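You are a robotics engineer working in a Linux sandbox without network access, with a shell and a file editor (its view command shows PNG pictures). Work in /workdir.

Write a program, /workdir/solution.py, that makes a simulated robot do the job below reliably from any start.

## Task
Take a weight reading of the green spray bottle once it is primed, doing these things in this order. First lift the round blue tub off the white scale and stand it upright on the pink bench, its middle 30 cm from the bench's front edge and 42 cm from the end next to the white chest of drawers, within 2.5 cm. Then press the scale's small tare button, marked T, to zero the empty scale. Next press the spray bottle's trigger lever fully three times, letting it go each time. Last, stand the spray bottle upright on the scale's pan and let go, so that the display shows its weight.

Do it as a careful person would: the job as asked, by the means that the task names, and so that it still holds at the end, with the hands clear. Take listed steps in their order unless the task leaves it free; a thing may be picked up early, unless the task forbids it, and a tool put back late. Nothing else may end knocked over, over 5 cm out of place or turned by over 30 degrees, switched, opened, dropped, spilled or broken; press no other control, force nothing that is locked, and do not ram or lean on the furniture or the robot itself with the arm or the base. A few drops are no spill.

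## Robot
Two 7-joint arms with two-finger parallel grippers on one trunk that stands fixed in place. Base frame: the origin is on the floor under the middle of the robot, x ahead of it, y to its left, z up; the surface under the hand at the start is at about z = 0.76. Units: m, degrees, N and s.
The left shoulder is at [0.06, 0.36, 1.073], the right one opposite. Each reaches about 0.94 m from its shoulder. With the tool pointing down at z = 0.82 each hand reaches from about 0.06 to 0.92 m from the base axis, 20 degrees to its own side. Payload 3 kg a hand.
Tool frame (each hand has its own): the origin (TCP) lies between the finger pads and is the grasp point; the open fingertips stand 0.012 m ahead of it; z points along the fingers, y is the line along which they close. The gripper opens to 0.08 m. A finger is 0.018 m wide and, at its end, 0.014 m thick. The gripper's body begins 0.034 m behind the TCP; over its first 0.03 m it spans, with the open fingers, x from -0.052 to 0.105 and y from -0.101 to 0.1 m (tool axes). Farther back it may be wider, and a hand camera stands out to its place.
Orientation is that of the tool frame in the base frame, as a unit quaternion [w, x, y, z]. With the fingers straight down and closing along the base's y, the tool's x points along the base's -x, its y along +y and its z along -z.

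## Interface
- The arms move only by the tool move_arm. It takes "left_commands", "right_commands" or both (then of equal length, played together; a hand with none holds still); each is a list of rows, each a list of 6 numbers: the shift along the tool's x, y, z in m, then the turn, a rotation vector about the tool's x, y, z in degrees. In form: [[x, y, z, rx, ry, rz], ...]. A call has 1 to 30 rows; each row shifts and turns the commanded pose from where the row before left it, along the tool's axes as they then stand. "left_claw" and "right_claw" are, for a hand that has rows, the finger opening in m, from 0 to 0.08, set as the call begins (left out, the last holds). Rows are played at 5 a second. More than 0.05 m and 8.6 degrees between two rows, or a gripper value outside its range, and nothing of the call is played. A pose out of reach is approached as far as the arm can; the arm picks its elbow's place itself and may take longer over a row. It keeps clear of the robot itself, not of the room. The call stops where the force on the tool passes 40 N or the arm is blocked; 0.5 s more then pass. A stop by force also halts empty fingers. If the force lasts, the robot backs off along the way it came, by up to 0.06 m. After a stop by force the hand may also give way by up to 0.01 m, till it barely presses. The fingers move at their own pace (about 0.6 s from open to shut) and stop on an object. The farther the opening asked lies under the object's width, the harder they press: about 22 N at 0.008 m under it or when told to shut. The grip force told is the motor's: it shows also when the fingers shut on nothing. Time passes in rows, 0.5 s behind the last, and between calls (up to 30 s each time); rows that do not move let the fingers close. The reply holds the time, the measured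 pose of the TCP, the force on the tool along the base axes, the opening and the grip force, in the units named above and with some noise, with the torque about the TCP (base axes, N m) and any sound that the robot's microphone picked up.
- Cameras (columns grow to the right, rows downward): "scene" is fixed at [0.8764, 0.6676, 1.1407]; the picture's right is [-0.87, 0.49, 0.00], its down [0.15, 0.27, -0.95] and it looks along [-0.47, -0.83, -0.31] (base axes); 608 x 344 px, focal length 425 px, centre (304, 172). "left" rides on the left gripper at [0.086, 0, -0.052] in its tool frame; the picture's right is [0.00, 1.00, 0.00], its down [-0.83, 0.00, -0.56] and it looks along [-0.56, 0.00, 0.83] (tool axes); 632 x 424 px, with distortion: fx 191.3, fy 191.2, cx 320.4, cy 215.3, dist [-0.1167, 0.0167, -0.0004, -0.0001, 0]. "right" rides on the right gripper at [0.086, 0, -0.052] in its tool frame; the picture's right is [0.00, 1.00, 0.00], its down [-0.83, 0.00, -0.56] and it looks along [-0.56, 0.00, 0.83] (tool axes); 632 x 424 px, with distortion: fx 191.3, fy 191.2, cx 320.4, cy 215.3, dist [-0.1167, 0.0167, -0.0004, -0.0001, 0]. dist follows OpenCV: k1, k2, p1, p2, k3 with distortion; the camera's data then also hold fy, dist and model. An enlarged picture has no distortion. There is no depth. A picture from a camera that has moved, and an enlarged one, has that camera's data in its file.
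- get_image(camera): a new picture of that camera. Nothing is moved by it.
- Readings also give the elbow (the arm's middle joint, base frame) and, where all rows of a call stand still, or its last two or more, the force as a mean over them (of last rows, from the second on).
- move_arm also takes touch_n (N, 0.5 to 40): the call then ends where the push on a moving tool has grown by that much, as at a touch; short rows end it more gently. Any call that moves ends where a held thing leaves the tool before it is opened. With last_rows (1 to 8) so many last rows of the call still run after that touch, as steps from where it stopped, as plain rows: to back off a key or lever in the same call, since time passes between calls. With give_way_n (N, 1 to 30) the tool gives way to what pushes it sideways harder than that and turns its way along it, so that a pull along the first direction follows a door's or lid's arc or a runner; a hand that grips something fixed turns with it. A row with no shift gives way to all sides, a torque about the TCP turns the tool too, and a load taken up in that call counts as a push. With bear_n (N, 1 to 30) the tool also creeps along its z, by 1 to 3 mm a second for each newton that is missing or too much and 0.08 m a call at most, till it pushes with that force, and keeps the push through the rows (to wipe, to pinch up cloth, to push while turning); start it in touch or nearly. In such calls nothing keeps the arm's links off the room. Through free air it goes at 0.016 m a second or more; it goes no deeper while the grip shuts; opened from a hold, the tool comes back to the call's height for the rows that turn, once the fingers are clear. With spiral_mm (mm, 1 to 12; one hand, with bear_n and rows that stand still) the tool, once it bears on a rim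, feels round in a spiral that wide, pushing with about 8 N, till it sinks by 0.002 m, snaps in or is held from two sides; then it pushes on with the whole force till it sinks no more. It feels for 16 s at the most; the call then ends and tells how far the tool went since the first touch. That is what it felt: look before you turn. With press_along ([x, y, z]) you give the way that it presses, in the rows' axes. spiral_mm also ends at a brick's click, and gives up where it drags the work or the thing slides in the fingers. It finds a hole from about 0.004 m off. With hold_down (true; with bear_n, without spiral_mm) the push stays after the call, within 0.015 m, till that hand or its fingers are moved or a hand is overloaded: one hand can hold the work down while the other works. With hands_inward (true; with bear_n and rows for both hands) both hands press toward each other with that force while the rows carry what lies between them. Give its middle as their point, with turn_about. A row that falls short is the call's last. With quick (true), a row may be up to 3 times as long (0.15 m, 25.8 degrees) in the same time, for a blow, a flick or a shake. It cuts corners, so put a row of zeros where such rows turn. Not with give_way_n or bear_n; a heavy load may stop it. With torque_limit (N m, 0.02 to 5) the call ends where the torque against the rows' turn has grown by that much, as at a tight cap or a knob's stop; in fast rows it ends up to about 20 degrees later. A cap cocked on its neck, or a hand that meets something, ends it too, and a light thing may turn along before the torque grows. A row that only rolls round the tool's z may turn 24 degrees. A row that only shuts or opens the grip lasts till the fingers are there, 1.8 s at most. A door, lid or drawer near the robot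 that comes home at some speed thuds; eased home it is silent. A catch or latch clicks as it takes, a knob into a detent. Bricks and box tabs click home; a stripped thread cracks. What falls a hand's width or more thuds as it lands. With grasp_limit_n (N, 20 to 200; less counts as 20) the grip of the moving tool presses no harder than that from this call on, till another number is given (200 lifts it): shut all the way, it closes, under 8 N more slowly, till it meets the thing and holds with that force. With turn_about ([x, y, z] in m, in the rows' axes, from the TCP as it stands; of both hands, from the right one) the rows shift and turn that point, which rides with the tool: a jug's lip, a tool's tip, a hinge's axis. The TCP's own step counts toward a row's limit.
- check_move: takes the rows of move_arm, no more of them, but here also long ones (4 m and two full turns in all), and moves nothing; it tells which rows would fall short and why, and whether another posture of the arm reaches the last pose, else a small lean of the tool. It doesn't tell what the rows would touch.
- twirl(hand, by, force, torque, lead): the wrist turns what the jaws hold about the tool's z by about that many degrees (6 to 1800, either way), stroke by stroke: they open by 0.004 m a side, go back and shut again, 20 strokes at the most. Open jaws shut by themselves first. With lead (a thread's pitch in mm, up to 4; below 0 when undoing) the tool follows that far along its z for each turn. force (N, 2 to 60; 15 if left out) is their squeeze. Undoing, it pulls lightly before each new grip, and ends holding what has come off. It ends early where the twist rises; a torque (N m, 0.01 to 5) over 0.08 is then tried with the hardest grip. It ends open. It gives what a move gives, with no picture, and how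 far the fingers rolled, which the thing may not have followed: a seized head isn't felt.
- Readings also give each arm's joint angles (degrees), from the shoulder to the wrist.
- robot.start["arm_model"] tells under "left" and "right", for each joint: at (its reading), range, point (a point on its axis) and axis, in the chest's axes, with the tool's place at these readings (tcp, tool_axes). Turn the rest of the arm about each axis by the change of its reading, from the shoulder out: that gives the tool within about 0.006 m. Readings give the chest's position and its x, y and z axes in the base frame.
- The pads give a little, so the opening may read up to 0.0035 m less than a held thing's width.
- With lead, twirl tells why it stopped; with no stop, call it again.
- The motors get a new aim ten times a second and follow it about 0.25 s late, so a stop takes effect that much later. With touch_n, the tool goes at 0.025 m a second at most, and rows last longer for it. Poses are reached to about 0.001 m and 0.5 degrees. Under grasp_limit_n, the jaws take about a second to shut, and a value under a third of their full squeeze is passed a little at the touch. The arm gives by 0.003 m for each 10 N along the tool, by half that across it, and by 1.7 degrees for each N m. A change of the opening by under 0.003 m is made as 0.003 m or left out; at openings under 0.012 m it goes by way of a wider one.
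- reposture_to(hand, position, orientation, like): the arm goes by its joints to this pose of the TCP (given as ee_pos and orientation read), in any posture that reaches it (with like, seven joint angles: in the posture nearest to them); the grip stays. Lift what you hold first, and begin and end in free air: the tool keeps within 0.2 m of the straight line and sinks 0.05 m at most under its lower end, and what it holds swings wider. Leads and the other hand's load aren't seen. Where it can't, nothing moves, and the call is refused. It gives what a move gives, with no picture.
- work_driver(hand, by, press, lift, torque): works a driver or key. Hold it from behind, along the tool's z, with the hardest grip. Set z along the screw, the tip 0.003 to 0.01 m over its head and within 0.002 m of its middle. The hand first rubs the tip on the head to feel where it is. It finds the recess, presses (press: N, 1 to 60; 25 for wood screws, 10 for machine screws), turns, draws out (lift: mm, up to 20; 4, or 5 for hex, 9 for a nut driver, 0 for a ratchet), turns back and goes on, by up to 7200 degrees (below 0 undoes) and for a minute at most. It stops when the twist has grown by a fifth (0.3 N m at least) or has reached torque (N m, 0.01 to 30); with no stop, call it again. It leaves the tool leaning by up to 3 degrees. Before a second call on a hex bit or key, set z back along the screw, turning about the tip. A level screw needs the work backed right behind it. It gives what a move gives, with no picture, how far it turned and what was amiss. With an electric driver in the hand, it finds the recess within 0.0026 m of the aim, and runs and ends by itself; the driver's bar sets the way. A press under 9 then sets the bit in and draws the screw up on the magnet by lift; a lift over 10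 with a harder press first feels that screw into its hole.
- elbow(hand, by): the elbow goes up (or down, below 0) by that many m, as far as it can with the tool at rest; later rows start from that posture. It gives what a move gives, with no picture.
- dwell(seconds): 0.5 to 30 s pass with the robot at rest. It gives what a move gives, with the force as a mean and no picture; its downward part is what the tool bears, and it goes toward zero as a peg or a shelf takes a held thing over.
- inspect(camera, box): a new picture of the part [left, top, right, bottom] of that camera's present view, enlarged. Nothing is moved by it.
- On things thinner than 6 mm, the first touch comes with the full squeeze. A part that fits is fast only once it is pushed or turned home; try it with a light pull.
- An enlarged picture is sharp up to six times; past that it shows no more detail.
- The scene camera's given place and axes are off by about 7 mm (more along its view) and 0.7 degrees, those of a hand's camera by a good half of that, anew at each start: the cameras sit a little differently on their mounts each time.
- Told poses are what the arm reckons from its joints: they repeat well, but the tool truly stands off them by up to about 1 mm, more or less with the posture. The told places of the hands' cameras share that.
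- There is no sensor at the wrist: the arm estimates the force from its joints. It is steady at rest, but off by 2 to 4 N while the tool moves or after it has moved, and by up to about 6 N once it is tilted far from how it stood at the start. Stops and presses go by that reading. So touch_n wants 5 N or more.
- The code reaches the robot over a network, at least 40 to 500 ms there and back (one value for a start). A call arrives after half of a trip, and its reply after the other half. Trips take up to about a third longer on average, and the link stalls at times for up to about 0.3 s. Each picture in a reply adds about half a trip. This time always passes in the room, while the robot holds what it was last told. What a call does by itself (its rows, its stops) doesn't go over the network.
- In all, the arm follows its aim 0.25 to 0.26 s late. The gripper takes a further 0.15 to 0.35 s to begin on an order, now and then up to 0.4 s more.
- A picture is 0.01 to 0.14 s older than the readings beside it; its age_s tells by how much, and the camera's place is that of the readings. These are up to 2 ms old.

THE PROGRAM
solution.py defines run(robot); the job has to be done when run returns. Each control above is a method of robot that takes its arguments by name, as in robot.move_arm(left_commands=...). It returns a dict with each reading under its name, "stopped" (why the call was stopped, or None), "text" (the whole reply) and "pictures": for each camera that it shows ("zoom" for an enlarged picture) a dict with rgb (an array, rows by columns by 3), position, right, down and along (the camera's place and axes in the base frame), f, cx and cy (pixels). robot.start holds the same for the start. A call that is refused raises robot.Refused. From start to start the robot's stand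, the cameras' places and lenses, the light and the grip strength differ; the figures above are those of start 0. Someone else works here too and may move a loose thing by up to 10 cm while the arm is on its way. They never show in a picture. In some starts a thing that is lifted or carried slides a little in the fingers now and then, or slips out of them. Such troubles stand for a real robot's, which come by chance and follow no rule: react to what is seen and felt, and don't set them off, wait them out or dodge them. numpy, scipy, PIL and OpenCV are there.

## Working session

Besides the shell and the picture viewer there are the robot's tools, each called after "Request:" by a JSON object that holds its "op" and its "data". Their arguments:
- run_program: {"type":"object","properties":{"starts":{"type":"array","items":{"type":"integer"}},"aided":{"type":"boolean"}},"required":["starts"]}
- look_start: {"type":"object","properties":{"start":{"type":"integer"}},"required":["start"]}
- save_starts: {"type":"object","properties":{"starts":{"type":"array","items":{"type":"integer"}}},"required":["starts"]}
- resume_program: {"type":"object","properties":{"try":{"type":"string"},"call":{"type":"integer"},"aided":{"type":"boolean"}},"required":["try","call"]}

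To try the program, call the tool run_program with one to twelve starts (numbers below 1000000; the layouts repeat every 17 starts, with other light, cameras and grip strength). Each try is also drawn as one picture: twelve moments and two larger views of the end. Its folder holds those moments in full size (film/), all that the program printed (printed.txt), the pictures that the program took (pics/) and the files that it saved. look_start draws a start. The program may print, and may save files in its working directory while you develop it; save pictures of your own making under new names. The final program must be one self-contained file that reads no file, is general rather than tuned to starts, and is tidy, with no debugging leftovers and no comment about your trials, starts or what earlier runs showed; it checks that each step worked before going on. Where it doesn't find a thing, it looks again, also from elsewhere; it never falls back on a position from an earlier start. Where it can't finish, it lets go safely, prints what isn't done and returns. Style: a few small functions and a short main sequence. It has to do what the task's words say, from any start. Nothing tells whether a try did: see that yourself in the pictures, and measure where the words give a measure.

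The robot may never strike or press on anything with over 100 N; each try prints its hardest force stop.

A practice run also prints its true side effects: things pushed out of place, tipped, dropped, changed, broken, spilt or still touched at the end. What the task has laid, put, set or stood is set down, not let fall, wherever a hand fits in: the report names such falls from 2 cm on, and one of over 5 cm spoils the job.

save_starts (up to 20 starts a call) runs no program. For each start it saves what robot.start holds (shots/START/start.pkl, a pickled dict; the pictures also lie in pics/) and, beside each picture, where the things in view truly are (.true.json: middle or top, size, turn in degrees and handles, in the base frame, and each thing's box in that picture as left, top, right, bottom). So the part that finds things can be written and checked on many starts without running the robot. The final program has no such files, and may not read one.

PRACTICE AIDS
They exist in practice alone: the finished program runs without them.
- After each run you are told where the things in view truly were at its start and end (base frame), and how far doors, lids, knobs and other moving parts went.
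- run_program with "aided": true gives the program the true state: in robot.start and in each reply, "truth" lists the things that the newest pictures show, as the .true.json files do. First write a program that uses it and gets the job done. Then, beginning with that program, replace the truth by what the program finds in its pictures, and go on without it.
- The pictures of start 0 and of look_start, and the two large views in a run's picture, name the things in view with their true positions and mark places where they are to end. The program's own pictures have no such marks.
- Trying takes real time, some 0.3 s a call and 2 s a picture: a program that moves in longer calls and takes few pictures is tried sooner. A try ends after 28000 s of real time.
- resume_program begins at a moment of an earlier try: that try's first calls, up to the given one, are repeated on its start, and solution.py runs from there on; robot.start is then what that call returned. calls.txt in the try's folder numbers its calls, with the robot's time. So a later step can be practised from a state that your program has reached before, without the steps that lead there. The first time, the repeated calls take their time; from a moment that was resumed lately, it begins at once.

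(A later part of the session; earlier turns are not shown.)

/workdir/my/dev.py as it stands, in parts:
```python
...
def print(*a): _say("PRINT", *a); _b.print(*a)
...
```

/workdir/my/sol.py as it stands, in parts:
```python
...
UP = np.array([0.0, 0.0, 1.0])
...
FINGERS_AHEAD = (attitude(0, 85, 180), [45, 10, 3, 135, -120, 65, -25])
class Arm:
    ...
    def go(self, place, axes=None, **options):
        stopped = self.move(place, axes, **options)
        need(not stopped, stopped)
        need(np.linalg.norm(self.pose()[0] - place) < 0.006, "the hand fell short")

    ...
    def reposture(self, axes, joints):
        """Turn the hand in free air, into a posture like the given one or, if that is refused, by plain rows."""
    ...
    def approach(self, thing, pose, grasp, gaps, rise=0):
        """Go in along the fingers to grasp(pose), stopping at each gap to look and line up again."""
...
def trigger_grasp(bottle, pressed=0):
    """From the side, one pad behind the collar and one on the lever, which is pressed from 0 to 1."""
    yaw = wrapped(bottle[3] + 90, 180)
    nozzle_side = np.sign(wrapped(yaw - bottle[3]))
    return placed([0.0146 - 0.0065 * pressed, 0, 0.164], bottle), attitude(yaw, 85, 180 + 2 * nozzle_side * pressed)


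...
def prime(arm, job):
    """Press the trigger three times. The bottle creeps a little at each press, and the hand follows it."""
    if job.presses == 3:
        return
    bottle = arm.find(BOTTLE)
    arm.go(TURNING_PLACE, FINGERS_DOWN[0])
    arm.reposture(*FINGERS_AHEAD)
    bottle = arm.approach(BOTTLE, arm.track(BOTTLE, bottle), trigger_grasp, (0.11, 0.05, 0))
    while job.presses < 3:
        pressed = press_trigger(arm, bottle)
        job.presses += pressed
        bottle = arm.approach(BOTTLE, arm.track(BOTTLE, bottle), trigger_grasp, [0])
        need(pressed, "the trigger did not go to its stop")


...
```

Request:
{"op": "run_program", "data": {"starts": [0,1,2,3,4,5], "aided": true}}

```text
start 0: the program ran to its end; ended at 242 s after 168 calls; force stops 0; side effects: none; picture: runs/024_start0/film.png
truly, at the start (base frame, m): hair mask tub middle [0.628, 0.21, 0.799], turned 90.0 degrees; packing bench top [0.75, -0.43, 0.76], turned 90.0 degrees; kitchen scale tare button middle [0.524, 0.155, 0.779], slid to -0.0 (shut 0.0, open 0.002); water spray bottle trigger middle [0.57, 0.011, 0.941], turned to -0.0 degrees (shut 0.0, open 20.0); water spray bottle middle [0.57, 0.042, 0.873], turned 90.0 degrees; kitchen scale pan top [0.628, 0.21, 0.778], turned -90.0 degrees; olive handbag flap middle [0.618, -0.17, 0.888], turned to -0.0 degrees (shut 0.0, open 150.0); olive handbag middle [0.64, -0.17, 0.83], turned -90.0 degrees; hair mask tub lid middle [0.628, 0.21, 0.817], turned 90.0 degrees; hand cream pot lid middle [0.745, -0.3, 0.796], turned -90.0 degrees; kitchen scale middle [0.61, 0.21, 0.769], turned -90.0 degrees; hand cream pot middle [0.745, -0.3, 0.779], turned -90.0 degrees; ink pad middle [0.805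, -0.09, 0.768], turned -90.0 degrees; nail polish bottle cap middle [0.825, -0.334, 0.797], turned -90.0 degrees; binder clip lever middle [0.674, -0.381, 0.768], turned to -0.0 degrees (shut 0.0, open 41.0); nail polish bottle cap middle [0.819, -0.382, 0.797], turned -90.0 degrees
truly, at the end (base frame, m): hair mask tub middle [0.531, -0.098, 0.781], turned 90.0 degrees; packing bench top [0.75, -0.43, 0.76], turned 90.0 degrees; kitchen scale tare button middle [0.524, 0.155, 0.779], slid to -0.0 (shut 0.0, open 0.002); water spray bottle trigger middle [0.633, 0.167, 0.958], turned to -0.0 degrees (shut 0.0, open 20.0); water spray bottle middle [0.635, 0.198, 0.89], turned 86.0 degrees; kitchen scale pan top [0.628, 0.21, 0.778], turned -90.0 degrees; nude eyeshadow palette lid middle [0.61, -0.49, 0.771], turned to -0.0 degrees (shut 0.0, open 120.0); nude eyeshadow palette middle [0.61, -0.49, 0.764], turned -98.0 degrees; makeup brush middle [0.52, -0.74, 0.776], turned 94.0 degrees; highlighter box middle [0.59, -0.38, 0.764], turned -48.0 degrees; hair mask tub lid middle [0.531, -0.098, 0.799], turned 90.0 degrees; makeup brush middle [0.585, -0.74, 0.776], turned 87.0 degrees; olive handbag flap middle [0.618, -0.17, 0.888], turned to -0.0 degrees (shut 0.0, open 150.0); thin bangle middle [0.645, -0.595, 0.762], turned 120.0 degrees; index card middle [0.565, 0.04, 0.76], turned -180.0 degrees; kitchen scale middle [0.61, 0.21, 0.769], turned -90.0 degrees
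truly, parts that move: kitchen scale tare button slides from 0 (shut) to 2 (open) mm: -0 at the start, -0 to 1.5 on the way, -0 at the end; water spray bottle trigger turns from 0 (shut) to 20 (open) degrees: -0 at the start, -0 to 20 on the way, -0 at the end; olive handbag flap turns from 0 (shut) to 150 (open) degrees: -0 at the start, -0 to -0 on the way, -0 at the end; binder clip lever turns from 0 (shut) to 41 (open) degrees: -0 at the start, -0 to -0 on the way, -0 at the end; desk fan vanes turns from 0 (shut) to 180 (open) degrees: -0 at the start, -0 to -0 on the way, -0 at the end; nude eyeshadow palette lid turns from 0 (shut) to 120 (open) degrees: -0 at the start, -0 to -0 on the way, -0 at the end; desk fan speed dial turns from 0 (shut) to 120 (open) degrees: 0 at the start, 0 to 0 on the way, 0 at the end
move_tub: the tub is not where it was
case 0 (-0.1, 0, 0)
Done.

start 1: the program ran to its end; ended at 265 s after 181 calls; force stops 0; side effects: none; picture: runs/024_start1/film.png
truly, at the start (base frame, m): hair mask tub middle [0.628, 0.11, 0.799], turned 90.0 degrees; packing bench top [0.75, -0.53, 0.76], turned 90.0 degrees; kitchen scale tare button middle [0.524, 0.055, 0.779], slid to -0.0 (shut 0.0, open 0.002); water spray bottle trigger middle [0.57, -0.089, 0.941], turned to -0.0 degrees (shut 0.0, open 20.0); water spray bottle middle [0.57, -0.058, 0.873], turned 90.0 degrees; kitchen scale pan top [0.628, 0.11, 0.778], turned -90.0 degrees; olive handbag flap middle [0.618, -0.27, 0.888], turned to -0.0 degrees (shut 0.0, open 150.0); olive handbag middle [0.64, -0.27, 0.83], turned -90.0 degrees; hair mask tub lid middle [0.628, 0.11, 0.817], turned 90.0 degrees; kitchen scale middle [0.61, 0.11, 0.769],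 turned -90.0 degrees; desk fan vanes middle [0.879, 0.08, 1.025], turned to -0.0 degrees (shut 0.0, open 180.0); index card middle [0.565, -0.06, 0.76], turned -180.0 degrees; hand cream pot lid middle [0.745, -0.4, 0.796], turned -90.0 degrees; highlighter box middle [0.59, -0.48, 0.764], turned -48.0 degrees; hand cream pot middle [0.745, -0.4, 0.779], turned -90.0 degrees; binder clip lever middle [0.674, -0.481, 0.768], turned to -0.0 degrees (shut 0.0, open 41.0)
truly, at the end (base frame, m): hair mask tub middle [0.528, -0.198, 0.781], turned 91.0 degrees; packing bench top [0.75, -0.53, 0.76], turned 90.0 degrees; kitchen scale tare button middle [0.524, 0.055, 0.779], slid to -0.0 (shut 0.0, open 0.002); water spray bottle trigger middle [0.621, 0.068, 0.958], turned to -0.0 degrees (shut 0.0, open 20.0); water spray bottle middle [0.625, 0.099, 0.89], turned 83.0 degrees; kitchen scale pan top [0.628, 0.11, 0.778], turned -90.0 degrees; olive handbag flap middle [0.618, -0.27, 0.888], turned to -0.0 degrees (shut 0.0, open 150.0); highlighter box middle [0.59, -0.48, 0.764], turned -48.0 degrees; nude eyeshadow palette lid middle [0.61, -0.59, 0.771], turned to -0.0 degrees (shut 0.0, open 120.0); nude eyeshadow palette middle [0.61, -0.59, 0.764], turned -98.0 degrees; kitchen scale middle [0.61, 0.11, 0.769], turned -90.0 degrees; binder clip lever middle [0.674, -0.481, 0.768], turned to -0.0 degrees (shut 0.0, open 41.0); binder clip middle [0.675, -0.483, 0.764], turned -170.0 degrees
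truly, parts that move: kitchen scale tare button slides from 0 (shut) to 2 (open) mm: -0 at the start, -0 to 1.5 on the way, -0 at the end; water spray bottle trigger turns from 0 (shut) to 20 (open) degrees: -0 at the start, -0 to 20 on the way, -0 at the end; olive handbag flap turns from 0 (shut) to 150 (open) degrees: -0 at the start, -0 to -0 on the way, -0 at the end; desk fan vanes turns from 0 (shut) to 180 (open) degrees: -0 at the start, -0 to -0 on the way, -0 at the end; binder clip lever turns from 0 (shut) to 41 (open) degrees: -0 at the start, -0 to -0 on the way, -0 at the end; nude eyeshadow palette lid turns from 0 (shut) to 120 (open) degrees: -0 at the start, -0 to -0 on the way, -0 at the end; desk fan speed dial turns from 0 (shut) to 120 (open) degrees: 0 at the start, 0 to 0 on the way, 0 at the end
move_tub: the tub slid in the fingers
case 1 (0.1, 0, 0)
Done.

start 2: the program ran to its end; ended at 251 s after 155 calls; force stops 0; side effects: none; picture: runs/024_start2/film.png
truly, at the start (base frame, m): hair mask tub middle [0.578, 0.16, 0.799], turned 90.0 degrees; packing bench top [0.7, -0.48, 0.76], turned 90.0 degrees; kitchen scale tare button middle [0.474, 0.105, 0.779], slid to -0.0 (shut 0.0, open 0.002); water spray bottle trigger middle [0.52, -0.039, 0.941], turned to -0.0 degrees (shut 0.0, open 20.0); water spray bottle middle [0.52, -0.009, 0.873], turned 90.0 degrees; kitchen scale pan top [0.578, 0.16, 0.778], turned -90.0 degrees; olive handbag flap middle [0.568, -0.22, 0.888], turned to -0.0 degrees (shut 0.0, open 150.0); desk fan vanes middle [0.829, 0.13, 1.025], turned to -0.0 degrees (shut 0.0, open 180.0); hair mask tub lid middle [0.578, 0.16, 0.817], turned 90.0 degrees; olive handbag middle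 [0.59, -0.22, 0.83], turned -90.0 degrees; kitchen scale middle [0.56, 0.16, 0.769], turned -90.0 degrees; desk fan speed dial middle [0.8, 0.134, 0.807], turned to 0.0 degrees (shut 0.0, open 120.0); desk fan middle [0.87, 0.124, 0.959], turned -98.0 degrees; index card middle [0.515, -0.01, 0.76], turned 180.0 degrees; index card middle [0.65, -0.01, 0.76], turned -180.0 degrees; ink pad middle [0.755, -0.14, 0.768], turned -90.0 degrees
truly, at the end (base frame, m): hair mask tub middle [0.477, -0.15, 0.781], turned 90.0 degrees; packing bench top [0.7, -0.48, 0.76], turned 90.0 degrees; kitchen scale tare button middle [0.474, 0.105, 0.779], slid to -0.0 (shut 0.0, open 0.002); water spray bottle trigger middle [0.434, -0.037, 0.94], turned to -0.0 degrees (shut 0.0, open 20.0); water spray bottle middle [0.425, -0.008, 0.872], turned 108.0 degrees; kitchen scale pan top [0.578, 0.16, 0.778], turned -90.0 degrees; nude eyeshadow palette lid middle [0.56, -0.54, 0.771], turned to -0.0 degrees (shut 0.0, open 120.0); nude eyeshadow palette middle [0.56, -0.54, 0.764], turned -98.0 degrees; highlighter box middle [0.54, -0.43, 0.764], turned -48.0 degrees; olive handbag flap middle [0.568, -0.22, 0.888], turned to -0.0 degrees (shut 0.0, open 150.0); binder clip lever middle [0.624, -0.431, 0.768], turned to -0.0 degrees (shut 0.0, open 41.0); thin bangle middle [0.595, -0.645, 0.762], turned 120.0 degrees; makeup brush middle [0.47, -0.79, 0.776], turned 94.0 degrees; desk fan vanes middle [0.829, 0.13, 1.025], turned to -0.0 degrees (shut 0.0, open 180.0); hair mask tub lid middle [0.477, -0.15, 0.799], turned 90.0 degrees; index card middle [0.515, -0.01, 0.76], turned -180.0 degrees
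truly, parts that move: kitchen scale tare button slides from 0 (shut) to 2 (open) mm: -0 at the start, -0 to 1.5 on the way, -0 at the end; water spray bottle trigger turns from 0 (shut) to 20 (open) degrees: -0 at the start, -0 to -0 on the way, -0 at the end; olive handbag flap turns from 0 (shut) to 150 (open) degrees: -0 at the start, -0 to -0 on the way, -0 at the end; desk fan vanes turns from 0 (shut) to 180 (open) degrees: -0 at the start, -0 to -0 on the way, -0 at the end; desk fan speed dial turns from 0 (shut) to 120 (open) degrees: 0 at the start, 0 to 0 on the way, 0 at the end; nude eyeshadow palette lid turns from 0 (shut) to 120 (open) degrees: -0 at the start, -0 to -0 on the way, -0 at the end; binder clip lever turns from 0 (shut) to 41 (open) degrees: -0 at the start, -0 to -0 on the way, -0 at the end
case 2 (-0.1, 0, 20)
prime: the spray bottle is not where it was
prime: the spray bottle is not where it was
prime: the spray bottle is not where it was
prime: the spray bottle is not where it was
prime: the spray bottle is not where it was
prime: the spray bottle is not where it was
Not done: priming the bottle, weighing it, checking the tub's place.

start 3: the program ran to its end; ended at 197 s after 141 calls; force stops 0; side effects: none; picture: runs/024_start3/film.png
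truly, at the start (base frame, m): hair mask tub middle [0.628, 0.21, 0.799], turned 90.0 degrees; packing bench top [0.75, -0.43, 0.76], turned 90.0 degrees; kitchen scale tare button middle [0.524, 0.155, 0.779], slid to -0.0 (shut 0.0, open 0.002); water spray bottle trigger middle [0.57, 0.011, 0.941], turned to -0.0 degrees (shut 0.0, open 20.0); water spray bottle middle [0.57, 0.042, 0.873], turned 90.0 degrees; kitchen scale pan top [0.628, 0.21, 0.778], turned -90.0 degrees; olive handbag flap middle [0.618, -0.17, 0.888], turned to -0.0 degrees (shut 0.0, open 150.0); hair mask tub lid middle [0.628, 0.21, 0.817], turned 90.0 degrees; olive handbag middle [0.64, -0.17, 0.83], turned -90.0 degrees; kitchen scale middle [0.61, 0.21, 0.769], turned -90.0 degrees; index card middle [0.565, 0.04, 0.76], turned -180.0 degrees; desk fan vanes middle [0.879, 0.18, 1.025], turned to -0.0 degrees (shut 0.0, open 180.0); index card middle [0.7, 0.04, 0.76], turned -180.0 degrees; ink pad middle [0.805, -0.09, 0.768], turned -90.0 degrees
truly, at the end (base frame, m): hair mask tub middle [0.527, -0.096, 0.781], turned 90.0 degrees; packing bench top [0.75, -0.43, 0.76], turned 90.0 degrees; kitchen scale tare button middle [0.523, 0.16, 0.779], slid to -0.0 (shut 0.0, open 0.002); water spray bottle trigger middle [0.473, 0.061, 0.941], turned to -0.0 degrees (shut 0.0, open 20.0); water spray bottle middle [0.487, 0.088, 0.873], turned 64.0 degrees; kitchen scale pan top [0.629, 0.212, 0.778], turned -92.0 degrees; nude eyeshadow palette lid middle [0.61, -0.49, 0.771], turned to -0.0 degrees (shut 0.0, open 120.0); nude eyeshadow palette middle [0.61, -0.49, 0.764], turned -98.0 degrees; olive handbag flap middle [0.618, -0.17, 0.888], turned to -0.0 degrees (shut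 0.0, open 150.0); makeup brush middle [0.52, -0.74, 0.776], turned 94.0 degrees; hair mask tub lid middle [0.527, -0.096, 0.799], turned 90.0 degrees; highlighter box middle [0.59, -0.38, 0.764], turned -48.0 degrees; makeup brush middle [0.585, -0.74, 0.776], turned 87.0 degrees; thin bangle middle [0.645, -0.595, 0.762], turned 120.0 degrees; index card middle [0.565, 0.04, 0.76], turned -180.0 degrees
truly, parts that move: kitchen scale tare button slides from 0 (shut) to 2 (open) mm: -0 at the start, -0 to 1.6 on the way, -0 at the end; water spray bottle trigger turns from 0 (shut) to 20 (open) degrees: -0 at the start, -0 to -0 on the way, -0 at the end; olive handbag flap turns from 0 (shut) to 150 (open) degrees: -0 at the start, -0 to -0 on the way, -0 at the end; desk fan vanes turns from 0 (shut) to 180 (open) degrees: -0 at the start, -0 to -0 on the way, -0 at the end; nude eyeshadow palette lid turns from 0 (shut) to 120 (open) degrees: -0 at the start, -0 to -0 on the way, -0 at the end; desk fan speed dial turns from 0 (shut) to 120 (open) degrees: 0 at the start, 0 to 0 on the way, 0 at the end; binder clip lever turns from 0 (shut) to 41 (open) degrees: -0 at the start, -0 to -0 on the way, -0 at the end
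case 3 (-0.07, 0.06, -25)
prime: the spray bottle is not where it was
prime: the spray bottle is not where it was
prime: the spray bottle is not where it was
prime: the spray bottle is not where it was
prime: the spray bottle is not where it was
prime: the spray bottle is not where it was
Not done: priming the bottle, weighing it, checking the tub's place.

start 4: the program ran to its end; ended at 194 s after 159 calls; force stops 0; side effects: none; picture: runs/024_start4/film.png
truly, at the start (base frame, m): hair mask tub middle [0.628, 0.11, 0.799], turned 90.0 degrees; packing bench top [0.75, -0.53, 0.76], turned 90.0 degrees; kitchen scale tare button middle [0.524, 0.055, 0.779], slid to -0.0 (shut 0.0, open 0.002); water spray bottle trigger middle [0.57, -0.089, 0.941], turned to -0.0 degrees (shut 0.0, open 20.0); water spray bottle middle [0.57, -0.058, 0.873], turned 90.0 degrees; kitchen scale pan top [0.628, 0.11, 0.778], turned -90.0 degrees; olive handbag flap middle [0.618, -0.27, 0.888], turned to -0.0 degrees (shut 0.0, open 150.0); olive handbag middle [0.64, -0.27, 0.83], turned -90.0 degrees; hair mask tub lid middle [0.628, 0.11, 0.817], turned 90.0 degrees; kitchen scale middle [0.61, 0.11, 0.769], turned -90.0 degrees; hand cream pot lid middle [0.745, -0.4, 0.796], turned -90.0 degrees; desk fan vanes middle [0.879, 0.08, 1.025], turned to -0.0 degrees (shut 0.0, open 180.0); highlighter box middle [0.59, -0.48, 0.764], turned -48.0 degrees; hand cream pot middle [0.745, -0.4, 0.779], turned -90.0 degrees; binder clip lever middle [0.674, -0.481, 0.768], turned to -0.0 degrees (shut 0.0, open 41.0); nail polish bottle cap middle [0.825, -0.434, 0.797], turned -90.0 degrees
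truly, at the end (base frame, m): hair mask tub middle [0.526, -0.2, 0.781], turned 90.0 degrees; packing bench top [0.75, -0.53, 0.76], turned 90.0 degrees; kitchen scale tare button middle [0.524, 0.055, 0.779], slid to -0.0 (shut 0.0, open 0.002); water spray bottle trigger middle [0.646, 0.075, 0.958], turned to -0.0 degrees (shut 0.0, open 20.0); water spray bottle middle [0.635, 0.103, 0.89], turned 112.0 degrees; kitchen scale pan top [0.628, 0.11, 0.778], turned -90.0 degrees; olive handbag flap middle [0.63, -0.28, 0.888], turned to -0.0 degrees (shut 0.0, open 150.0); highlighter box middle [0.59, -0.48, 0.764], turned -48.0 degrees; nude eyeshadow palette lid middle [0.61, -0.59, 0.771], turned to -0.0 degrees (shut 0.0, open 120.0); nude eyeshadow palette middle [0.61, -0.59, 0.764], turned -98.0 degrees; kitchen scale middle [0.61, 0.11, 0.769], turned -90.0 degrees; binder clip lever middle [0.674, -0.481, 0.768], turned to -0.0 degrees (shut 0.0, open 41.0)
truly, parts that move: kitchen scale tare button slides from 0 (shut) to 2 (open) mm: -0 at the start, -0 to 1.5 on the way, -0 at the end; water spray bottle trigger turns from 0 (shut) to 20 (open) degrees: -0 at the start, -0 to 20 on the way, -0 at the end; olive handbag flap turns from 0 (shut) to 150 (open) degrees: -0 at the start, -0 to -0 on the way, -0 at the end; desk fan vanes turns from 0 (shut) to 180 (open) degrees: -0 at the start, -0 to -0 on the way, -0 at the end; binder clip lever turns from 0 (shut) to 41 (open) degrees: -0 at the start, -0 to -0 on the way, -0 at the end; nude eyeshadow palette lid turns from 0 (shut) to 120 (open) degrees: -0 at the start, -0 to -0 on the way, -0 at the end; desk fan speed dial turns from 0 (shut) to 120 (open) degrees: 0 at the start, 0 to 0 on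 the way, 0 at the end
case 4 (0.06, -0.05, 25)
Done.

start 5: the program ran to its end; ended at 225 s after 151 calls; force stops 0; side effects: none; picture: runs/024_start5/film.png
truly, at the start (base frame, m): hair mask tub middle [0.578, 0.16, 0.799], turned 90.0 degrees; packing bench top [0.7, -0.48, 0.76], turned 90.0 degrees; kitchen scale tare button middle [0.474, 0.105, 0.779], slid to -0.0 (shut 0.0, open 0.002); water spray bottle trigger middle [0.52, -0.039, 0.941], turned to -0.0 degrees (shut 0.0, open 20.0); water spray bottle middle [0.52, -0.008, 0.873], turned 90.0 degrees; kitchen scale pan top [0.578, 0.16, 0.778], turned -90.0 degrees; olive handbag flap middle [0.568, -0.22, 0.888], turned to -0.0 degrees (shut 0.0, open 150.0); olive handbag middle [0.59, -0.22, 0.83], turned -90.0 degrees; hair mask tub lid middle [0.578, 0.16, 0.817], turned 90.0 degrees; desk fan vanes middle [0.829, 0.13, 1.025], turned to -0.0 degrees (shut 0.0, open 180.0); ink pad middle [0.755, -0.14, 0.768], turned -90.0 degrees; hand cream pot lid middle [0.695, -0.35, 0.796], turned -90.0 degrees; index card middle [0.65, -0.01, 0.76], turned -180.0 degrees; rubber stamp middle [0.75, -0.005, 0.799], turned -90.0 degrees; kitchen scale middle [0.56, 0.16, 0.769], turned -90.0 degrees; hand cream pot middle [0.695, -0.35, 0.779], turned -90.0 degrees
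truly, at the end (base frame, m): hair mask tub middle [0.48, -0.148, 0.781], turned 90.0 degrees; packing bench top [0.7, -0.48, 0.76], turned 90.0 degrees; kitchen scale tare button middle [0.474, 0.105, 0.779], slid to -0.0 (shut 0.0, open 0.002); water spray bottle trigger middle [0.413, -0.066, 0.94], turned to -0.0 degrees (shut 0.0, open 20.0); water spray bottle middle [0.426, -0.038, 0.873], turned 68.0 degrees; kitchen scale pan top [0.578, 0.16, 0.778], turned -90.0 degrees; nude eyeshadow palette lid middle [0.56, -0.54, 0.771], turned to -0.0 degrees (shut 0.0, open 120.0); nude eyeshadow palette middle [0.56, -0.54, 0.764], turned -98.0 degrees; highlighter box middle [0.54, -0.43, 0.764], turned -48.0 degrees; olive handbag flap middle [0.568, -0.22, 0.888], turned to -0.0 degrees (shut 0.0, open 150.0); binder clip lever middle [0.624, -0.431, 0.768], turned to -0.0 degrees (shut 0.0, open 41.0); thin bangle middle [0.595, -0.645, 0.762], turned 120.0 degrees; makeup brush middle [0.47, -0.79, 0.776], turned 94.0 degrees; desk fan vanes middle [0.829, 0.13, 1.025], turned to -0.0 degrees (shut 0.0, open 180.0); hair mask tub lid middle [0.48, -0.148, 0.799], turned 90.0 degrees; index card middle [0.515, -0.01, 0.76], turned -180.0 degrees
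truly, parts that move: kitchen scale tare button slides from 0 (shut) to 2 (open) mm: -0 at the start, -0 to 1.6 on the way, -0 at the end; water spray bottle trigger turns from 0 (shut) to 20 (open) degrees: -0 at the start, -0 to -0 on the way, -0 at the end; olive handbag flap turns from 0 (shut) to 150 (open) degrees: -0 at the start, -0 to -0 on the way, -0 at the end; desk fan vanes turns from 0 (shut) to 180 (open) degrees: -0 at the start, -0 to -0 on the way, -0 at the end; nude eyeshadow palette lid turns from 0 (shut) to 120 (open) degrees: -0 at the start, -0 to -0 on the way, -0 at the end; binder clip lever turns from 0 (shut) to 41 (open) degrees: -0 at the start, -0 to -0 on the way, -0 at the end; desk fan speed dial turns from 0 (shut) to 120 (open) degrees: 0 at the start, 0 to 0 on the way, 0 at the end
case 5 (-0.09, -0.03, -20)
prime: the spray bottle is not where it was
prime: the spray bottle is not where it was
prime: the spray bottle is not where it was
prime: the spray bottle is not where it was
prime: the spray bottle is not where it was
prime: the spray bottle is not where it was
Not done: priming the bottle, weighing it, checking the tub's place.
```

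```bash
cd /workdir && python3 my/summ.py 024 | cut -c1-220 | grep -v "PRINT prime"; grep -n "track\|search\|repo" runs/024_start2/log.txt | sed -n '26,40p' | cut -c1-200; ls runs/024_start2/pics | tail -5; grep -n "handbag" -B6 runs/024_start4/log.txt | cut -c1-200; grep -n "not where" -B14 runs/024_start0/log.txt | cut -c1-200
```

```text
== runs/024_start0
   PRINT move_tub: the tub is not where it was
   prime TRUE water spray bottle [0.57, 0.042, 0.873] -> [0.471, 0.043, 0.872] yaw 89.0 tilt 0
   weigh TRUE water spray bottle [0.468, 0.035, 0.872] -> [0.469, 0.036, 0.904] yaw 86.0 tilt 0
   weigh TRUE water spray bottle [0.634, 0.198, 0.903] -> [0.635, 0.198, 0.89] yaw 86.0 tilt 0
   scor[0,2,0,0] ssca[6,1,0,1] none[12:spr,29:tubT,94:spr] sbot[15,3,18,5] stub[14,4,18,0] ttub[2,1,2,0] tbut[1,2,0,0] tbot[4,3,2,6]
== runs/024_start1
   PRINT move_tub: the tub slid in the fingers
   prime TRUE water spray bottle [0.57, -0.058, 0.873] -> [0.668, -0.058, 0.873] yaw 88.0 tilt 0
   weigh TRUE water spray bottle [0.668, -0.057, 0.873] -> [0.666, -0.057, 0.904] yaw 83.0 tilt 0
   weigh TRUE water spray bottle [0.625, 0.099, 0.907] -> [0.625, 0.099, 0.89] yaw 83.0 tilt 0
   scor[2,2,0,0] ssca[3,4,0,1] none[12:spr,72:sca,76:spr,106:spr,108:spr,148:sca,152:spr,154:spr] sbot[12,5,18,1] stub[8,2,18,0] ttub[11,3,14,0] tbut[1,2,0,0] tbot[5,3,2,3]
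== runs/024_start2
   prime TRUE water spray bottle [0.52, -0.009, 0.873] -> [0.425, -0.008, 0.872] yaw 108.0 tilt 0
   PRINT Not done: priming the bottle, weighing it, checking the tub's place.
   scor[1,3,0,0] ssca[3,1,0,1] sbot[2,3,0,2] stub[11,2,18,0] ttub[2,1,2,0] tbut[2,2,0,0] tbot[2,4,0,2] none[75:spr,77:spr,83:sprT,88:spr,90:spr,92:spr,98:sprT,107:sprT,112:spr,114:spr,116:spr,122:sprT,127:spr,129:spr,131
== runs/024_start3
   prime TRUE water spray bottle [0.57, 0.042, 0.873] -> [0.487, 0.088, 0.873] yaw 64.0 tilt 1
   prime TRUE kitchen scale [0.61, 0.21, 0.769] -> [0.611, 0.213, 0.769] yaw -92.0 tilt 0
   PRINT Not done: priming the bottle, weighing it, checking the tub's place.
   scor[0,5,0,0] ssca[7,0,0,0] none[12:spr,81:spr,87:sprT,96:sprT,105:sprT,110:spr,116:sprT,121:spr,127:sprT,132:spr,138:sprT] sbot[3,2,0,2] stub[15,0,18,0] ttub[4,2,2,0] tbut[3,1,0,0] tbot[1,1,0,2]
== runs/024_start4
   prime TRUE water spray bottle [0.57, -0.058, 0.873] -> [0.634, -0.109, 0.873] yaw 116.0 tilt 1
   prime TRUE olive handbag [0.64, -0.27, 0.83] -> [0.643, -0.269, 0.83] yaw -91.0 tilt 0
   prime TRUE olive handbag [0.645, -0.268, 0.83] -> [0.649, -0.272, 0.83] yaw -92.0 tilt 0
   prime TRUE olive handbag [0.649, -0.272, 0.83] -> [0.65, -0.276, 0.83] yaw -92.0 tilt 0
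   prime TRUE olive handbag [0.651, -0.276, 0.83] -> [0.652, -0.281, 0.83] yaw -92.0 tilt 0
   weigh TRUE water spray bottle [0.633, -0.12, 0.873] -> [0.634, -0.119, 0.905] yaw 112.0 tilt 1
   weigh TRUE water spray bottle [0.634, 0.101, 0.905] -> [0.635, 0.103, 0.89] yaw 112.0 tilt 0
   scor[0,3,0,0] ssca[3,2,0,0] none[12:spr,77:spr,79:spr,81:spr,128:spr,130:spr,132:spr] sbot[14,7,18,1] stub[11,5,18,0] ttub[2,0,2,0] tbut[1,0,0,0] tbot[3,3,1,3]
== runs/024_start5
   prime TRUE water spray bottle [0.52, -0.008, 0.873] -> [0.426, -0.038, 0.873] yaw 68.0 tilt 1
   PRINT Not done: priming the bottle, weighing it, checking the tub's place.
   scor[1,1,0,0] ssca[3,1,0,0] sbot[3,3,0,2] stub[12,2,18,0] ttub[3,1,3,0] tbut[1,1,0,0] tbot[1,1,0,2] none[77:spr,79:spr,85:sprT,90:spr,92:spr,98:sprT,103:spr,105:spr,111:sprT,116:spr,118:spr,124:sprT,129:spr,135:sprT,1
90:   79 search spray bottle [  0.4217   0.0027   0.76   288.125 ] err [-0.8  2.8  0.   0.1] q 0.78
93:82 repo t 128.4 [0.4402, 0.0496, 1.1803] claw None w 0.0795 0.0 F [-1.4, 1.0, -1.9] q [56, -26, -3, 150, -108, 58, -54] 
94:   83 track spray bottle NONE true [  0.4224  -0.0001   0.76   -72.    ]
97:86 repo t 134.4 [0.4399, 0.0495, 1.1793] claw None w 0.0795 0.0 F [-2.3, 0.5, -0.4] q [43, -13, -3, 117, -1, 76, -35] 
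100:   88 search spray bottle NONE true [  0.4224  -0.0001   0.76   -72.    ]
102:   90 search spray bottle NONE true [  0.4224  -0.0001   0.76   -72.    ]
104:   92 search spray bottle NONE true [  0.4224  -0.0001   0.76   -72.    ]
106:   94 search spray bottle [  0.4243   0.002    0.76   286.625 ] err [ 1.9  2.1  0.  -1.4] q 0.78
109:97 repo t 153.5 [0.4402, 0.0501, 1.1802] claw None w 0.0795 0.0 F [-1.7, 2.9, -2.3] q [56, -26, -2, 150, -108, 58, -54] 
110:   98 track spray bottle NONE true [  0.4224  -0.0001   0.76   -72.    ]
113:101 repo t 159.8 [0.4398, 0.0498, 1.1794] claw None w 0.0795 0.0 F [-0.4, -1.4, -1.6] q [43, -13, -3, 117, -1, 76, -35] 
116:   103 search spray bottle [  0.4215   0.0012   0.76   285.5   ] err [-1.   1.3  0.  -2.5] q 0.70
119:106 repo t 167.6 [0.44, 0.0498, 1.1801] claw None w 0.0795 0.1 F [-0.5, 2.1, -2.3] q [57, -26, -3, 150, -108, 58, -54] 
120:   107 track spray bottle NONE true [  0.4224  -0.0001   0.76   -72.    ]
123:110 repo t 173.7 [0.44, 0.0495, 1.1798] claw None w 0.0795 0.0 F [0.0, 1.0, -0.9] q [43, -13, -4, 117, -1, 76, -35] 
176_left.png
178_left.json
178_left.png
183_left.json
183_left.png
98-   87 track spray bottle [  0.6271  -0.0985   0.76   294.875 ] err [-3.3  3.1  1.  -1.1] q 0.81
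99-88 move t 115.0 [0.5338, -0.1572, 0.9335] claw None w 0.08 0.0 F [4.1, -2.1, -1.4] q [61, 46, 4, 90, -89, 88, -44] 
100-   89 track spray bottle [  0.6281  -0.103    0.76   293.    ] err [-2.3 -1.4  1.  -3. ] q 0.83
101-90 move t 116.9 [0.5875, -0.1357, 0.928] claw None w 0.08 0.1 F [3.0, -2.2, -1.3] q [57, 46, 2, 91, -94, 81, -43] 
102-   91 track spray bottle [  0.6296  -0.102    0.76   292.625 ] err [-0.8 -0.4  1.  -3.4] q 0.79
103-92 move t 120.5 [0.635, -0.117, 0.9241] claw None w 0.08 0.1 F [2.9, -1.1, -2.2] q [54, 48, 0, 88, -96, 77, -44] 
104:    TRUE olive handbag [0.64, -0.27, 0.83] -> [0.643, -0.269, 0.83] yaw -91.0 tilt 0
--
108-96 move t 124.5 [0.6339, -0.1096, 0.9244] claw 0.046 w 0.0515 29.5 F [2.3, -1.0, 0.2] q [54, 48, 0, 88, -95, 78, -46]  heard: click
109-97 move t 125.7 [0.6338, -0.1094, 0.9251] claw 0.08 w 0.08 0.0 F [2.5, -0.8, 1.3] q [54, 48, 0, 88, -95, 78, -46] 
110-    TRUE water spray bottle [0.634, -0.109, 0.873] -> [0.635, -0.114, 0.874] yaw 115.0 tilt 2
111-   98 track spray bottle [  0.6306  -0.105    0.76   296.    ] err [-0.9  1.5  0.   1. ] q 0.40
112-99 move t 126.8 [0.636, -0.1179, 0.9233] claw None w 0.08 0.0 F [2.5, 0.5, 2.0] q [54, 50, 0, 84, -94, 79, -46] 
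113-    TRUE water spray bottle [0.635, -0.114, 0.874] -> [0.636, -0.119, 0.873] yaw 115.0 tilt 1
114:    TRUE olive handbag [0.645, -0.268, 0.83] -> [0.649, -0.272, 0.83] yaw -92.0 tilt 0
115-   100 track spray bottle [  0.6316  -0.1115   0.76   294.125 ] err [-0.9  0.   0.  -0.9] q 0.34
116-101 move t 127.9 [0.6383, -0.125, 0.9235] claw None w 0.08 0.1 F [3.5, 0.3, 0.8] q [54, 51, 0, 83, -94, 78, -46] 
117:    TRUE olive handbag [0.649, -0.272, 0.83] -> [0.65, -0.276, 0.83] yaw -92.0 tilt 0
--
123-    TRUE water spray bottle [0.636, -0.119, 0.873] -> [0.636, -0.123, 0.873] yaw 114.0 tilt 1
124-   107 track spray bottle [  0.6321  -0.114    0.76   294.125 ] err [-0.5  1.4  0.   0.1] q 0.41
125-108 move t 134.0 [0.6374, -0.1269, 0.9234] claw None w 0.08 0.1 F [2.9, -0.6, 0.4] q [54, 51, 0, 84, -95, 78, -46] 
126-    TRUE water spray bottle [0.636, -0.123, 0.873] -> [0.637, -0.126, 0.873] yaw 114.0 tilt 1
127-   109 track spray bottle [  0.6331  -0.118    0.76   292.625 ] err [-0.5  0.4  0.  -1.4] q 0.36
128-110 move t 134.9 [0.6386, -0.1321, 0.924] claw None w 0.08 0.1 F [3.8, -0.9, -2.5] q [54, 51, 0, 83, -95, 77, -46] 
129:    TRUE olive handbag [0.651, -0.276, 0.83] -> [0.652, -0.281, 0.83] yaw -92.0 tilt 0
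21-   22 track tub [0.6286 0.2105 0.779  0.    ] err [0.6 0.5 1.  0. ] q 0.96
22-23 move t 33.0 [0.6286, 0.2112, 0.8011] claw None w 0.08 0.1 F [0.6, -0.4, 1.1] q [11, 30, 2, 127, -25, 9, 36] 
23-   24 track tub [0.6286 0.2105 0.779  0.    ] err [0.6 0.5 1.  0. ] q 0.87
24-25 move t 34.9 [0.6286, 0.2113, 0.8013] claw 0.0 w 0.0719 22.5 F [1.3, -0.1, 1.0] q [11, 30, 2, 127, -25, 9, 36] 
25-26 move t 35.9 [0.6293, 0.2116, 0.8155] claw None w 0.0719 22.2 F [0.1, 2.5, -2.2] q [10, 28, 3, 127, -24, 11, 35] 
26-    TRUE hair mask tub [0.628, 0.21, 0.799] -> [0.628, 0.211, 0.813] yaw 90.0 tilt 0
27-   27 track tub [0.6286 0.2115 0.793  0.    ] err [0.6 0.5 1.  0. ] q 0.83
28-28 move t 40.0 [0.4287, 0.2119, 0.8139] claw None w 0.0701 21.6 F [0.3, 1.1, -0.1] q [58, 14, -42, 160, -43, -7, 61] 
29-    TRUE hair mask tub [0.628, 0.211, 0.813] -> [0.444, 0.212, 0.797] yaw 90.0 tilt 1
30-   29 track tub NONE true [0.444 0.212 0.776 0.   ]
31-30 move t 43.4 [0.4298, 0.2111, 0.7979] claw None w 0.0701 21.7 F [-0.2, -1.3, -1.7] q [58, 19, -41, 159, -42, -11, 62] stopped in row 11 (left hand): the force on the tool changed by as much as wa
32-31 move t 44.8 [0.429, 0.2116, 0.7979] claw 0.08 w 0.08 0.0 F [0.0, -0.3, -1.4] q [58, 19, -41, 159, -42, -11, 62] 
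33-32 move t 48.4 [0.3603, 0.2123, 1.0504] claw None w 0.08 0.0 F [-0.3, -0.4, -1.6] q [65, -55, -35, 163, -44, 61, 61] 
34-33 move t 49.4 [0.3605, 0.2123, 1.0503] claw 0.08 w 0.08 0.0 F [-0.5, -0.2, -1.4] q [65, -55, -35, 163, -44, 61, 61] 
35:PRINT move_tub: the tub is not where it was
```

```bash
cd /workdir && python3 - <<'E'
s=open('my/sol.py').read()
s=s.replace('''    arm.reposture(*FINGERS_AHEAD)
    bottle = arm.approach(''','''    arm.reposture(*FINGERS_AHEAD)
    place, axes = trigger_grasp(bottle)
    arm.go(place - 0.11 * axes[:, 2] + 0.15 * UP, axes)
    bottle = arm.approach(''')
open('my/sol.py','w').write(s)
E
cat my/sol.py my/dev.py > solution.py; for s in 2 3 5; do grep -n "CWD\|repo" runs/024_start$s/log.txt | head -2 | cut -c1-100; grep -n "NONE\|search" runs/024_start$s/log.txt | sed -n '8,14p' | cut -c1-90; done; sed -n '70,78p' runs/024_start2/calls.txt | cut -c1-150
```

```text
66:CWD /workdir/runs/024_start2
93:82 repo t 128.4 [0.4402, 0.0496, 1.1803] claw None w 0.0795 0.0 F [-1.4, 1.0, -1.9] q [56, -26, -
86:   75 search spray bottle NONE true [  0.4224  -0.0001   0.76   -72.    ]
88:   77 search spray bottle NONE true [  0.4224  -0.0001   0.76   -72.    ]
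90:   79 search spray bottle [  0.4217   0.0027   0.76   288.125 ] err [-0.8  2.8  0.   0.
94:   83 track spray bottle NONE true [  0.4224  -0.0001   0.76   -72.    ]
100:   88 search spray bottle NONE true [  0.4224  -0.0001   0.76   -72.    ]
102:   90 search spray bottle NONE true [  0.4224  -0.0001   0.76   -72.    ]
104:   92 search spray bottle NONE true [  0.4224  -0.0001   0.76   -72.    ]
70:CWD /workdir/runs/024_start3
98:86 repo t 116.4 [0.4395, 0.0493, 1.1803] claw None w 0.0797 0.1 F [4.0, 0.4, 1.0] q [56, -27, -2,
72:   62 search spray bottle [  0.5729   0.0478   0.76   268.625 ] err [ 2.9 -2.5  0.  -1.
93:   81 search spray bottle NONE true [   0.4906    0.0955    0.76   -116.    ]
95:   83 search spray bottle [  0.4912   0.0958   0.76   242.75  ] err [ 0.5  0.3  0.  -1.
99:   87 track spray bottle NONE true [   0.4906    0.0955    0.76   -116.    ]
105:   92 search spray bottle [  0.4922   0.0946   0.76   243.875 ] err [ 1.6 -0.9  0.  -0
109:   96 track spray bottle NONE true [   0.4906    0.0955    0.76   -116.    ]
115:   101 search spray bottle [  0.4922   0.0946   0.76   242.75  ] err [ 1.6 -0.8  0.  -
68:CWD /workdir/runs/024_start5
95:84 repo t 119.3 [0.4394, 0.05, 1.1797] claw None w 0.0797 0.0 F [2.0, 2.8, -0.4] q [56, -27, -2, 
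88:   77 search spray bottle NONE true [   0.4291   -0.0303    0.76   -112.    ]
90:   79 search spray bottle NONE true [   0.4291   -0.0303    0.76   -112.    ]
92:   81 search spray bottle [  0.4303  -0.033    0.76   248.375 ] err [ 1.2 -2.7  0.   0.
96:   85 track spray bottle NONE true [   0.4291   -0.0303    0.76   -112.    ]
102:   90 search spray bottle NONE true [   0.4291   -0.0303    0.76   -112.    ]
104:   92 search spray bottle NONE true [   0.4291   -0.0303    0.76   -112.    ]
106:   94 search spray bottle [  0.4303  -0.0329   0.76   248.    ] err [ 1.2 -2.6  0.   0
70 108.3 s move_arm
71 109.4 s move_arm
72 111.0 s move_arm
73 112.2 s move_arm
74 113.4 s move_arm
75 113.7 s get_image
76 117.3 s move_arm
77 117.7 s get_image
78 119.9 s move_arm
```

Request:
{"op": "resume_program", "data": {"try": "024_start2", "call": 74, "aided": true}}

```text
start 2: the program ran to its end; ended at 251 s after 96 calls; force stops 6, the hardest at 49 N; side effects: none; picture: runs/025_start2/film.png
truly, at the start (base frame, m): hair mask tub middle [0.578, 0.16, 0.799], turned 90.0 degrees; packing bench top [0.7, -0.48, 0.76], turned 90.0 degrees; kitchen scale tare button middle [0.474, 0.105, 0.779], slid to -0.0 (shut 0.0, open 0.002); water spray bottle trigger middle [0.52, -0.039, 0.941], turned to -0.0 degrees (shut 0.0, open 20.0); water spray bottle middle [0.52, -0.009, 0.873], turned 90.0 degrees; kitchen scale pan top [0.578, 0.16, 0.778], turned -90.0 degrees; olive handbag flap middle [0.568, -0.22, 0.888], turned to -0.0 degrees (shut 0.0, open 150.0); desk fan vanes middle [0.829, 0.13, 1.025], turned to -0.0 degrees (shut 0.0, open 180.0); hair mask tub lid middle [0.578, 0.16, 0.817], turned 90.0 degrees; olive handbag middle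 [0.59, -0.22, 0.83], turned -90.0 degrees; kitchen scale middle [0.56, 0.16, 0.769], turned -90.0 degrees; desk fan speed dial middle [0.8, 0.134, 0.807], turned to 0.0 degrees (shut 0.0, open 120.0); desk fan middle [0.87, 0.124, 0.959], turned -98.0 degrees; index card middle [0.515, -0.01, 0.76], turned 180.0 degrees; index card middle [0.65, -0.01, 0.76], turned -180.0 degrees; ink pad middle [0.755, -0.14, 0.768], turned -90.0 degrees
truly, at the end (base frame, m): hair mask tub middle [0.477, -0.15, 0.781], turned 90.0 degrees; packing bench top [0.7, -0.48, 0.76], turned 90.0 degrees; kitchen scale tare button middle [0.474, 0.105, 0.779], slid to -0.0 (shut 0.0, open 0.002); water spray bottle trigger middle [0.435, -0.037, 0.94], turned to -0.0 degrees (shut 0.0, open 20.0); water spray bottle middle [0.425, -0.008, 0.872], turned 109.0 degrees; kitchen scale pan top [0.578, 0.16, 0.778], turned -90.0 degrees; olive handbag flap middle [0.568, -0.22, 0.888], turned to -0.0 degrees (shut 0.0, open 150.0); hair mask tub lid middle [0.477, -0.15, 0.799], turned 90.0 degrees; olive handbag middle [0.59, -0.22, 0.83], turned -90.0 degrees; index card middle [0.515, -0.01, 0.76], turned -180.0 degrees; nude eyeshadow palette lid middle [0.56, -0.54, 0.771], turned to -0.0 degrees (shut 0.0, open 120.0); nude eyeshadow palette middle [0.56, -0.54, 0.764], turned -98.0 degrees; highlighter box middle [0.54, -0.43, 0.764], turned -48.0 degrees; index card middle [0.65, -0.01, 0.76], turned -180.0 degrees; binder clip lever middle [0.624, -0.431, 0.768], turned to -0.0 degrees (shut 0.0, open 41.0); thin bangle middle [0.595, -0.645, 0.762], turned 120.0 degrees
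truly, parts that move: kitchen scale tare button slides from 0 (shut) to 2 (open) mm: -0 at the start, -0 to 1.5 on the way, -0 at the end; water spray bottle trigger turns from 0 (shut) to 20 (open) degrees: -0 at the start, -0 to -0 on the way, -0 at the end; olive handbag flap turns from 0 (shut) to 150 (open) degrees: -0 at the start, -0 to -0 on the way, -0 at the end; desk fan vanes turns from 0 (shut) to 180 (open) degrees: -0 at the start, -0 to -0 on the way, -0 at the end; desk fan speed dial turns from 0 (shut) to 120 (open) degrees: 0 at the start, 0 to 0 on the way, 0 at the end; nude eyeshadow palette lid turns from 0 (shut) to 120 (open) degrees: -0 at the start, -0 to -0 on the way, -0 at the end; binder clip lever turns from 0 (shut) to 41 (open) degrees: -0 at the start, -0 to -0 on the way, -0 at the end
move_tub: stopped in row 6 (left hand): the force on the tool passed its limit at 40 N (the readings are from after the stop); the commanded pose is now the measured one
move_tub: stopped in row 6 (left hand): the force on the tool passed its limit at 40 N (the readings are from after the stop); the commanded pose is now the measured one
move_tub: stopped in row 6 (left hand): the force on the tool passed its limit at 40 N (the readings are from after the stop); the commanded pose is now the measured one
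move_tub: stopped in row 6 (left hand): the force on the tool passed its limit at 49 N (the readings are from after the stop); the commanded pose is now the measured one
move_tub: stopped in row 7 (left hand): the force on the tool passed its limit at 44 N (the readings are from after the stop); the commanded pose is now the measured one
move_tub: stopped in row 6 (left hand): the force on the tool passed its limit at 40 N (the readings are from after the stop); the commanded pose is now the measured one
Not done: moving the tub, taring the scale, priming the bottle, weighing it, checking the tub's place.
```

Request:
{"op": "resume_program", "data": {"try": "024_start5", "call": 76, "aided": true}}

```text
start 5: the program ran to its end; ended at 228 s after 96 calls; force stops 6, the hardest at 54 N; side effects: none; picture: runs/026_start5/film.png
truly, at the start (base frame, m): hair mask tub middle [0.578, 0.16, 0.799], turned 90.0 degrees; packing bench top [0.7, -0.48, 0.76], turned 90.0 degrees; kitchen scale tare button middle [0.474, 0.105, 0.779], slid to -0.0 (shut 0.0, open 0.002); water spray bottle trigger middle [0.52, -0.039, 0.941], turned to -0.0 degrees (shut 0.0, open 20.0); water spray bottle middle [0.52, -0.008, 0.873], turned 90.0 degrees; kitchen scale pan top [0.578, 0.16, 0.778], turned -90.0 degrees; olive handbag flap middle [0.568, -0.22, 0.888], turned to -0.0 degrees (shut 0.0, open 150.0); olive handbag middle [0.59, -0.22, 0.83], turned -90.0 degrees; hair mask tub lid middle [0.578, 0.16, 0.817], turned 90.0 degrees; desk fan vanes middle [0.829, 0.13, 1.025], turned to -0.0 degrees (shut 0.0, open 180.0); ink pad middle [0.755, -0.14, 0.768], turned -90.0 degrees; hand cream pot lid middle [0.695, -0.35, 0.796], turned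 -90.0 degrees; index card middle [0.65, -0.01, 0.76], turned -180.0 degrees; rubber stamp middle [0.75, -0.005, 0.799], turned -90.0 degrees; kitchen scale middle [0.56, 0.16, 0.769], turned -90.0 degrees; hand cream pot middle [0.695, -0.35, 0.779], turned -90.0 degrees
truly, at the end (base frame, m): hair mask tub middle [0.48, -0.148, 0.781], turned 90.0 degrees; packing bench top [0.7, -0.48, 0.76], turned 90.0 degrees; kitchen scale tare button middle [0.474, 0.105, 0.779], slid to -0.0 (shut 0.0, open 0.002); water spray bottle trigger middle [0.414, -0.067, 0.94], turned to -0.0 degrees (shut 0.0, open 20.0); water spray bottle middle [0.426, -0.038, 0.873], turned 68.0 degrees; kitchen scale pan top [0.578, 0.16, 0.778], turned -90.0 degrees; olive handbag flap middle [0.568, -0.22, 0.888], turned to -0.0 degrees (shut 0.0, open 150.0); hair mask tub lid middle [0.48, -0.148, 0.799], turned 90.0 degrees; olive handbag middle [0.59, -0.22, 0.83], turned -90.0 degrees; index card middle [0.515, -0.01, 0.76], turned -180.0 degrees; nude eyeshadow palette lid middle [0.56, -0.54, 0.771], turned to -0.0 degrees (shut 0.0, open 120.0); nude eyeshadow palette middle [0.56, -0.54, 0.764], turned -98.0 degrees; highlighter box middle [0.54, -0.43, 0.764], turned -48.0 degrees; index card middle [0.65, -0.01, 0.76], turned -180.0 degrees; binder clip lever middle [0.624, -0.431, 0.768], turned to -0.0 degrees (shut 0.0, open 41.0); thin bangle middle [0.595, -0.645, 0.762], turned 120.0 degrees
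truly, parts that move: kitchen scale tare button slides from 0 (shut) to 2 (open) mm: -0 at the start, -0 to 1.6 on the way, -0 at the end; water spray bottle trigger turns from 0 (shut) to 20 (open) degrees: -0 at the start, -0 to -0 on the way, -0 at the end; olive handbag flap turns from 0 (shut) to 150 (open) degrees: -0 at the start, -0 to -0 on the way, -0 at the end; desk fan vanes turns from 0 (shut) to 180 (open) degrees: -0 at the start, -0 to -0 on the way, -0 at the end; nude eyeshadow palette lid turns from 0 (shut) to 120 (open) degrees: -0 at the start, -0 to -0 on the way, -0 at the end; binder clip lever turns from 0 (shut) to 41 (open) degrees: -0 at the start, -0 to -0 on the way, -0 at the end; desk fan speed dial turns from 0 (shut) to 120 (open) degrees: 0 at the start, 0 to 0 on the way, 0 at the end
move_tub: stopped in row 6 (left hand): the force on the tool passed its limit at 46 N (the readings are from after the stop); the commanded pose is now the measured one
move_tub: stopped in row 6 (left hand): the force on the tool passed its limit at 54 N (the readings are from after the stop); the commanded pose is now the measured one
move_tub: stopped in row 5 (left hand): the force on the tool passed its limit at 40 N (the readings are from after the stop); the commanded pose is now the measured one
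move_tub: stopped in row 6 (left hand): the force on the tool passed its limit at 41 N (the readings are from after the stop); the commanded pose is now the measured one
move_tub: stopped in row 5 (left hand): the force on the tool passed its limit at 40 N (the readings are from after the stop); the commanded pose is now the measured one
move_tub: stopped in row 5 (left hand): the force on the tool passed its limit at 40 N (the readings are from after the stop); the commanded pose is now the measured one
Not done: moving the tub, taring the scale, priming the bottle, weighing it, checking the tub's place.
```

```bash
cd /workdir && grep -n "passed its limit" -B2 runs/025_start2/log.txt | head -4 | cut -c1-220; python3 -c "
from PIL import Image
im=Image.open('runs/025_start2/film.png'); print(im.size); im.crop((0,0,1280,600)).save('my/m.png')"
```

```text
26-27 move t 150.2 [0.4082, -0.15, 1.0443] claw None w 0.0795 0.1 F [-1.8, -0.8, 0.5] q [40, 10, 19, 113, -20, 51, 71] 
27-   28 track tub [ 0.4789 -0.1493  0.76    0.    ] err [1.9 0.7 0.  0. ] q 0.92
28:29 move t 152.6 [0.4362, -0.1504, 0.9459] claw None w 0.0795 0.1 F [0.5, -1.8, 0.9] q [41, 20, 16, 114, -28, 41, 75] stopped in row 6 (left hand): the force on the tool passed its limit at 40 N (the readings are from 
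29-30 move t 155.3 [0.4078, -0.1513, 1.0494] claw None w 0.0795 0.1 F [-0.5, -0.8, 0.3] q [41, 10, 19, 112, -20, 52, 70] 
(1280, 1000)
```

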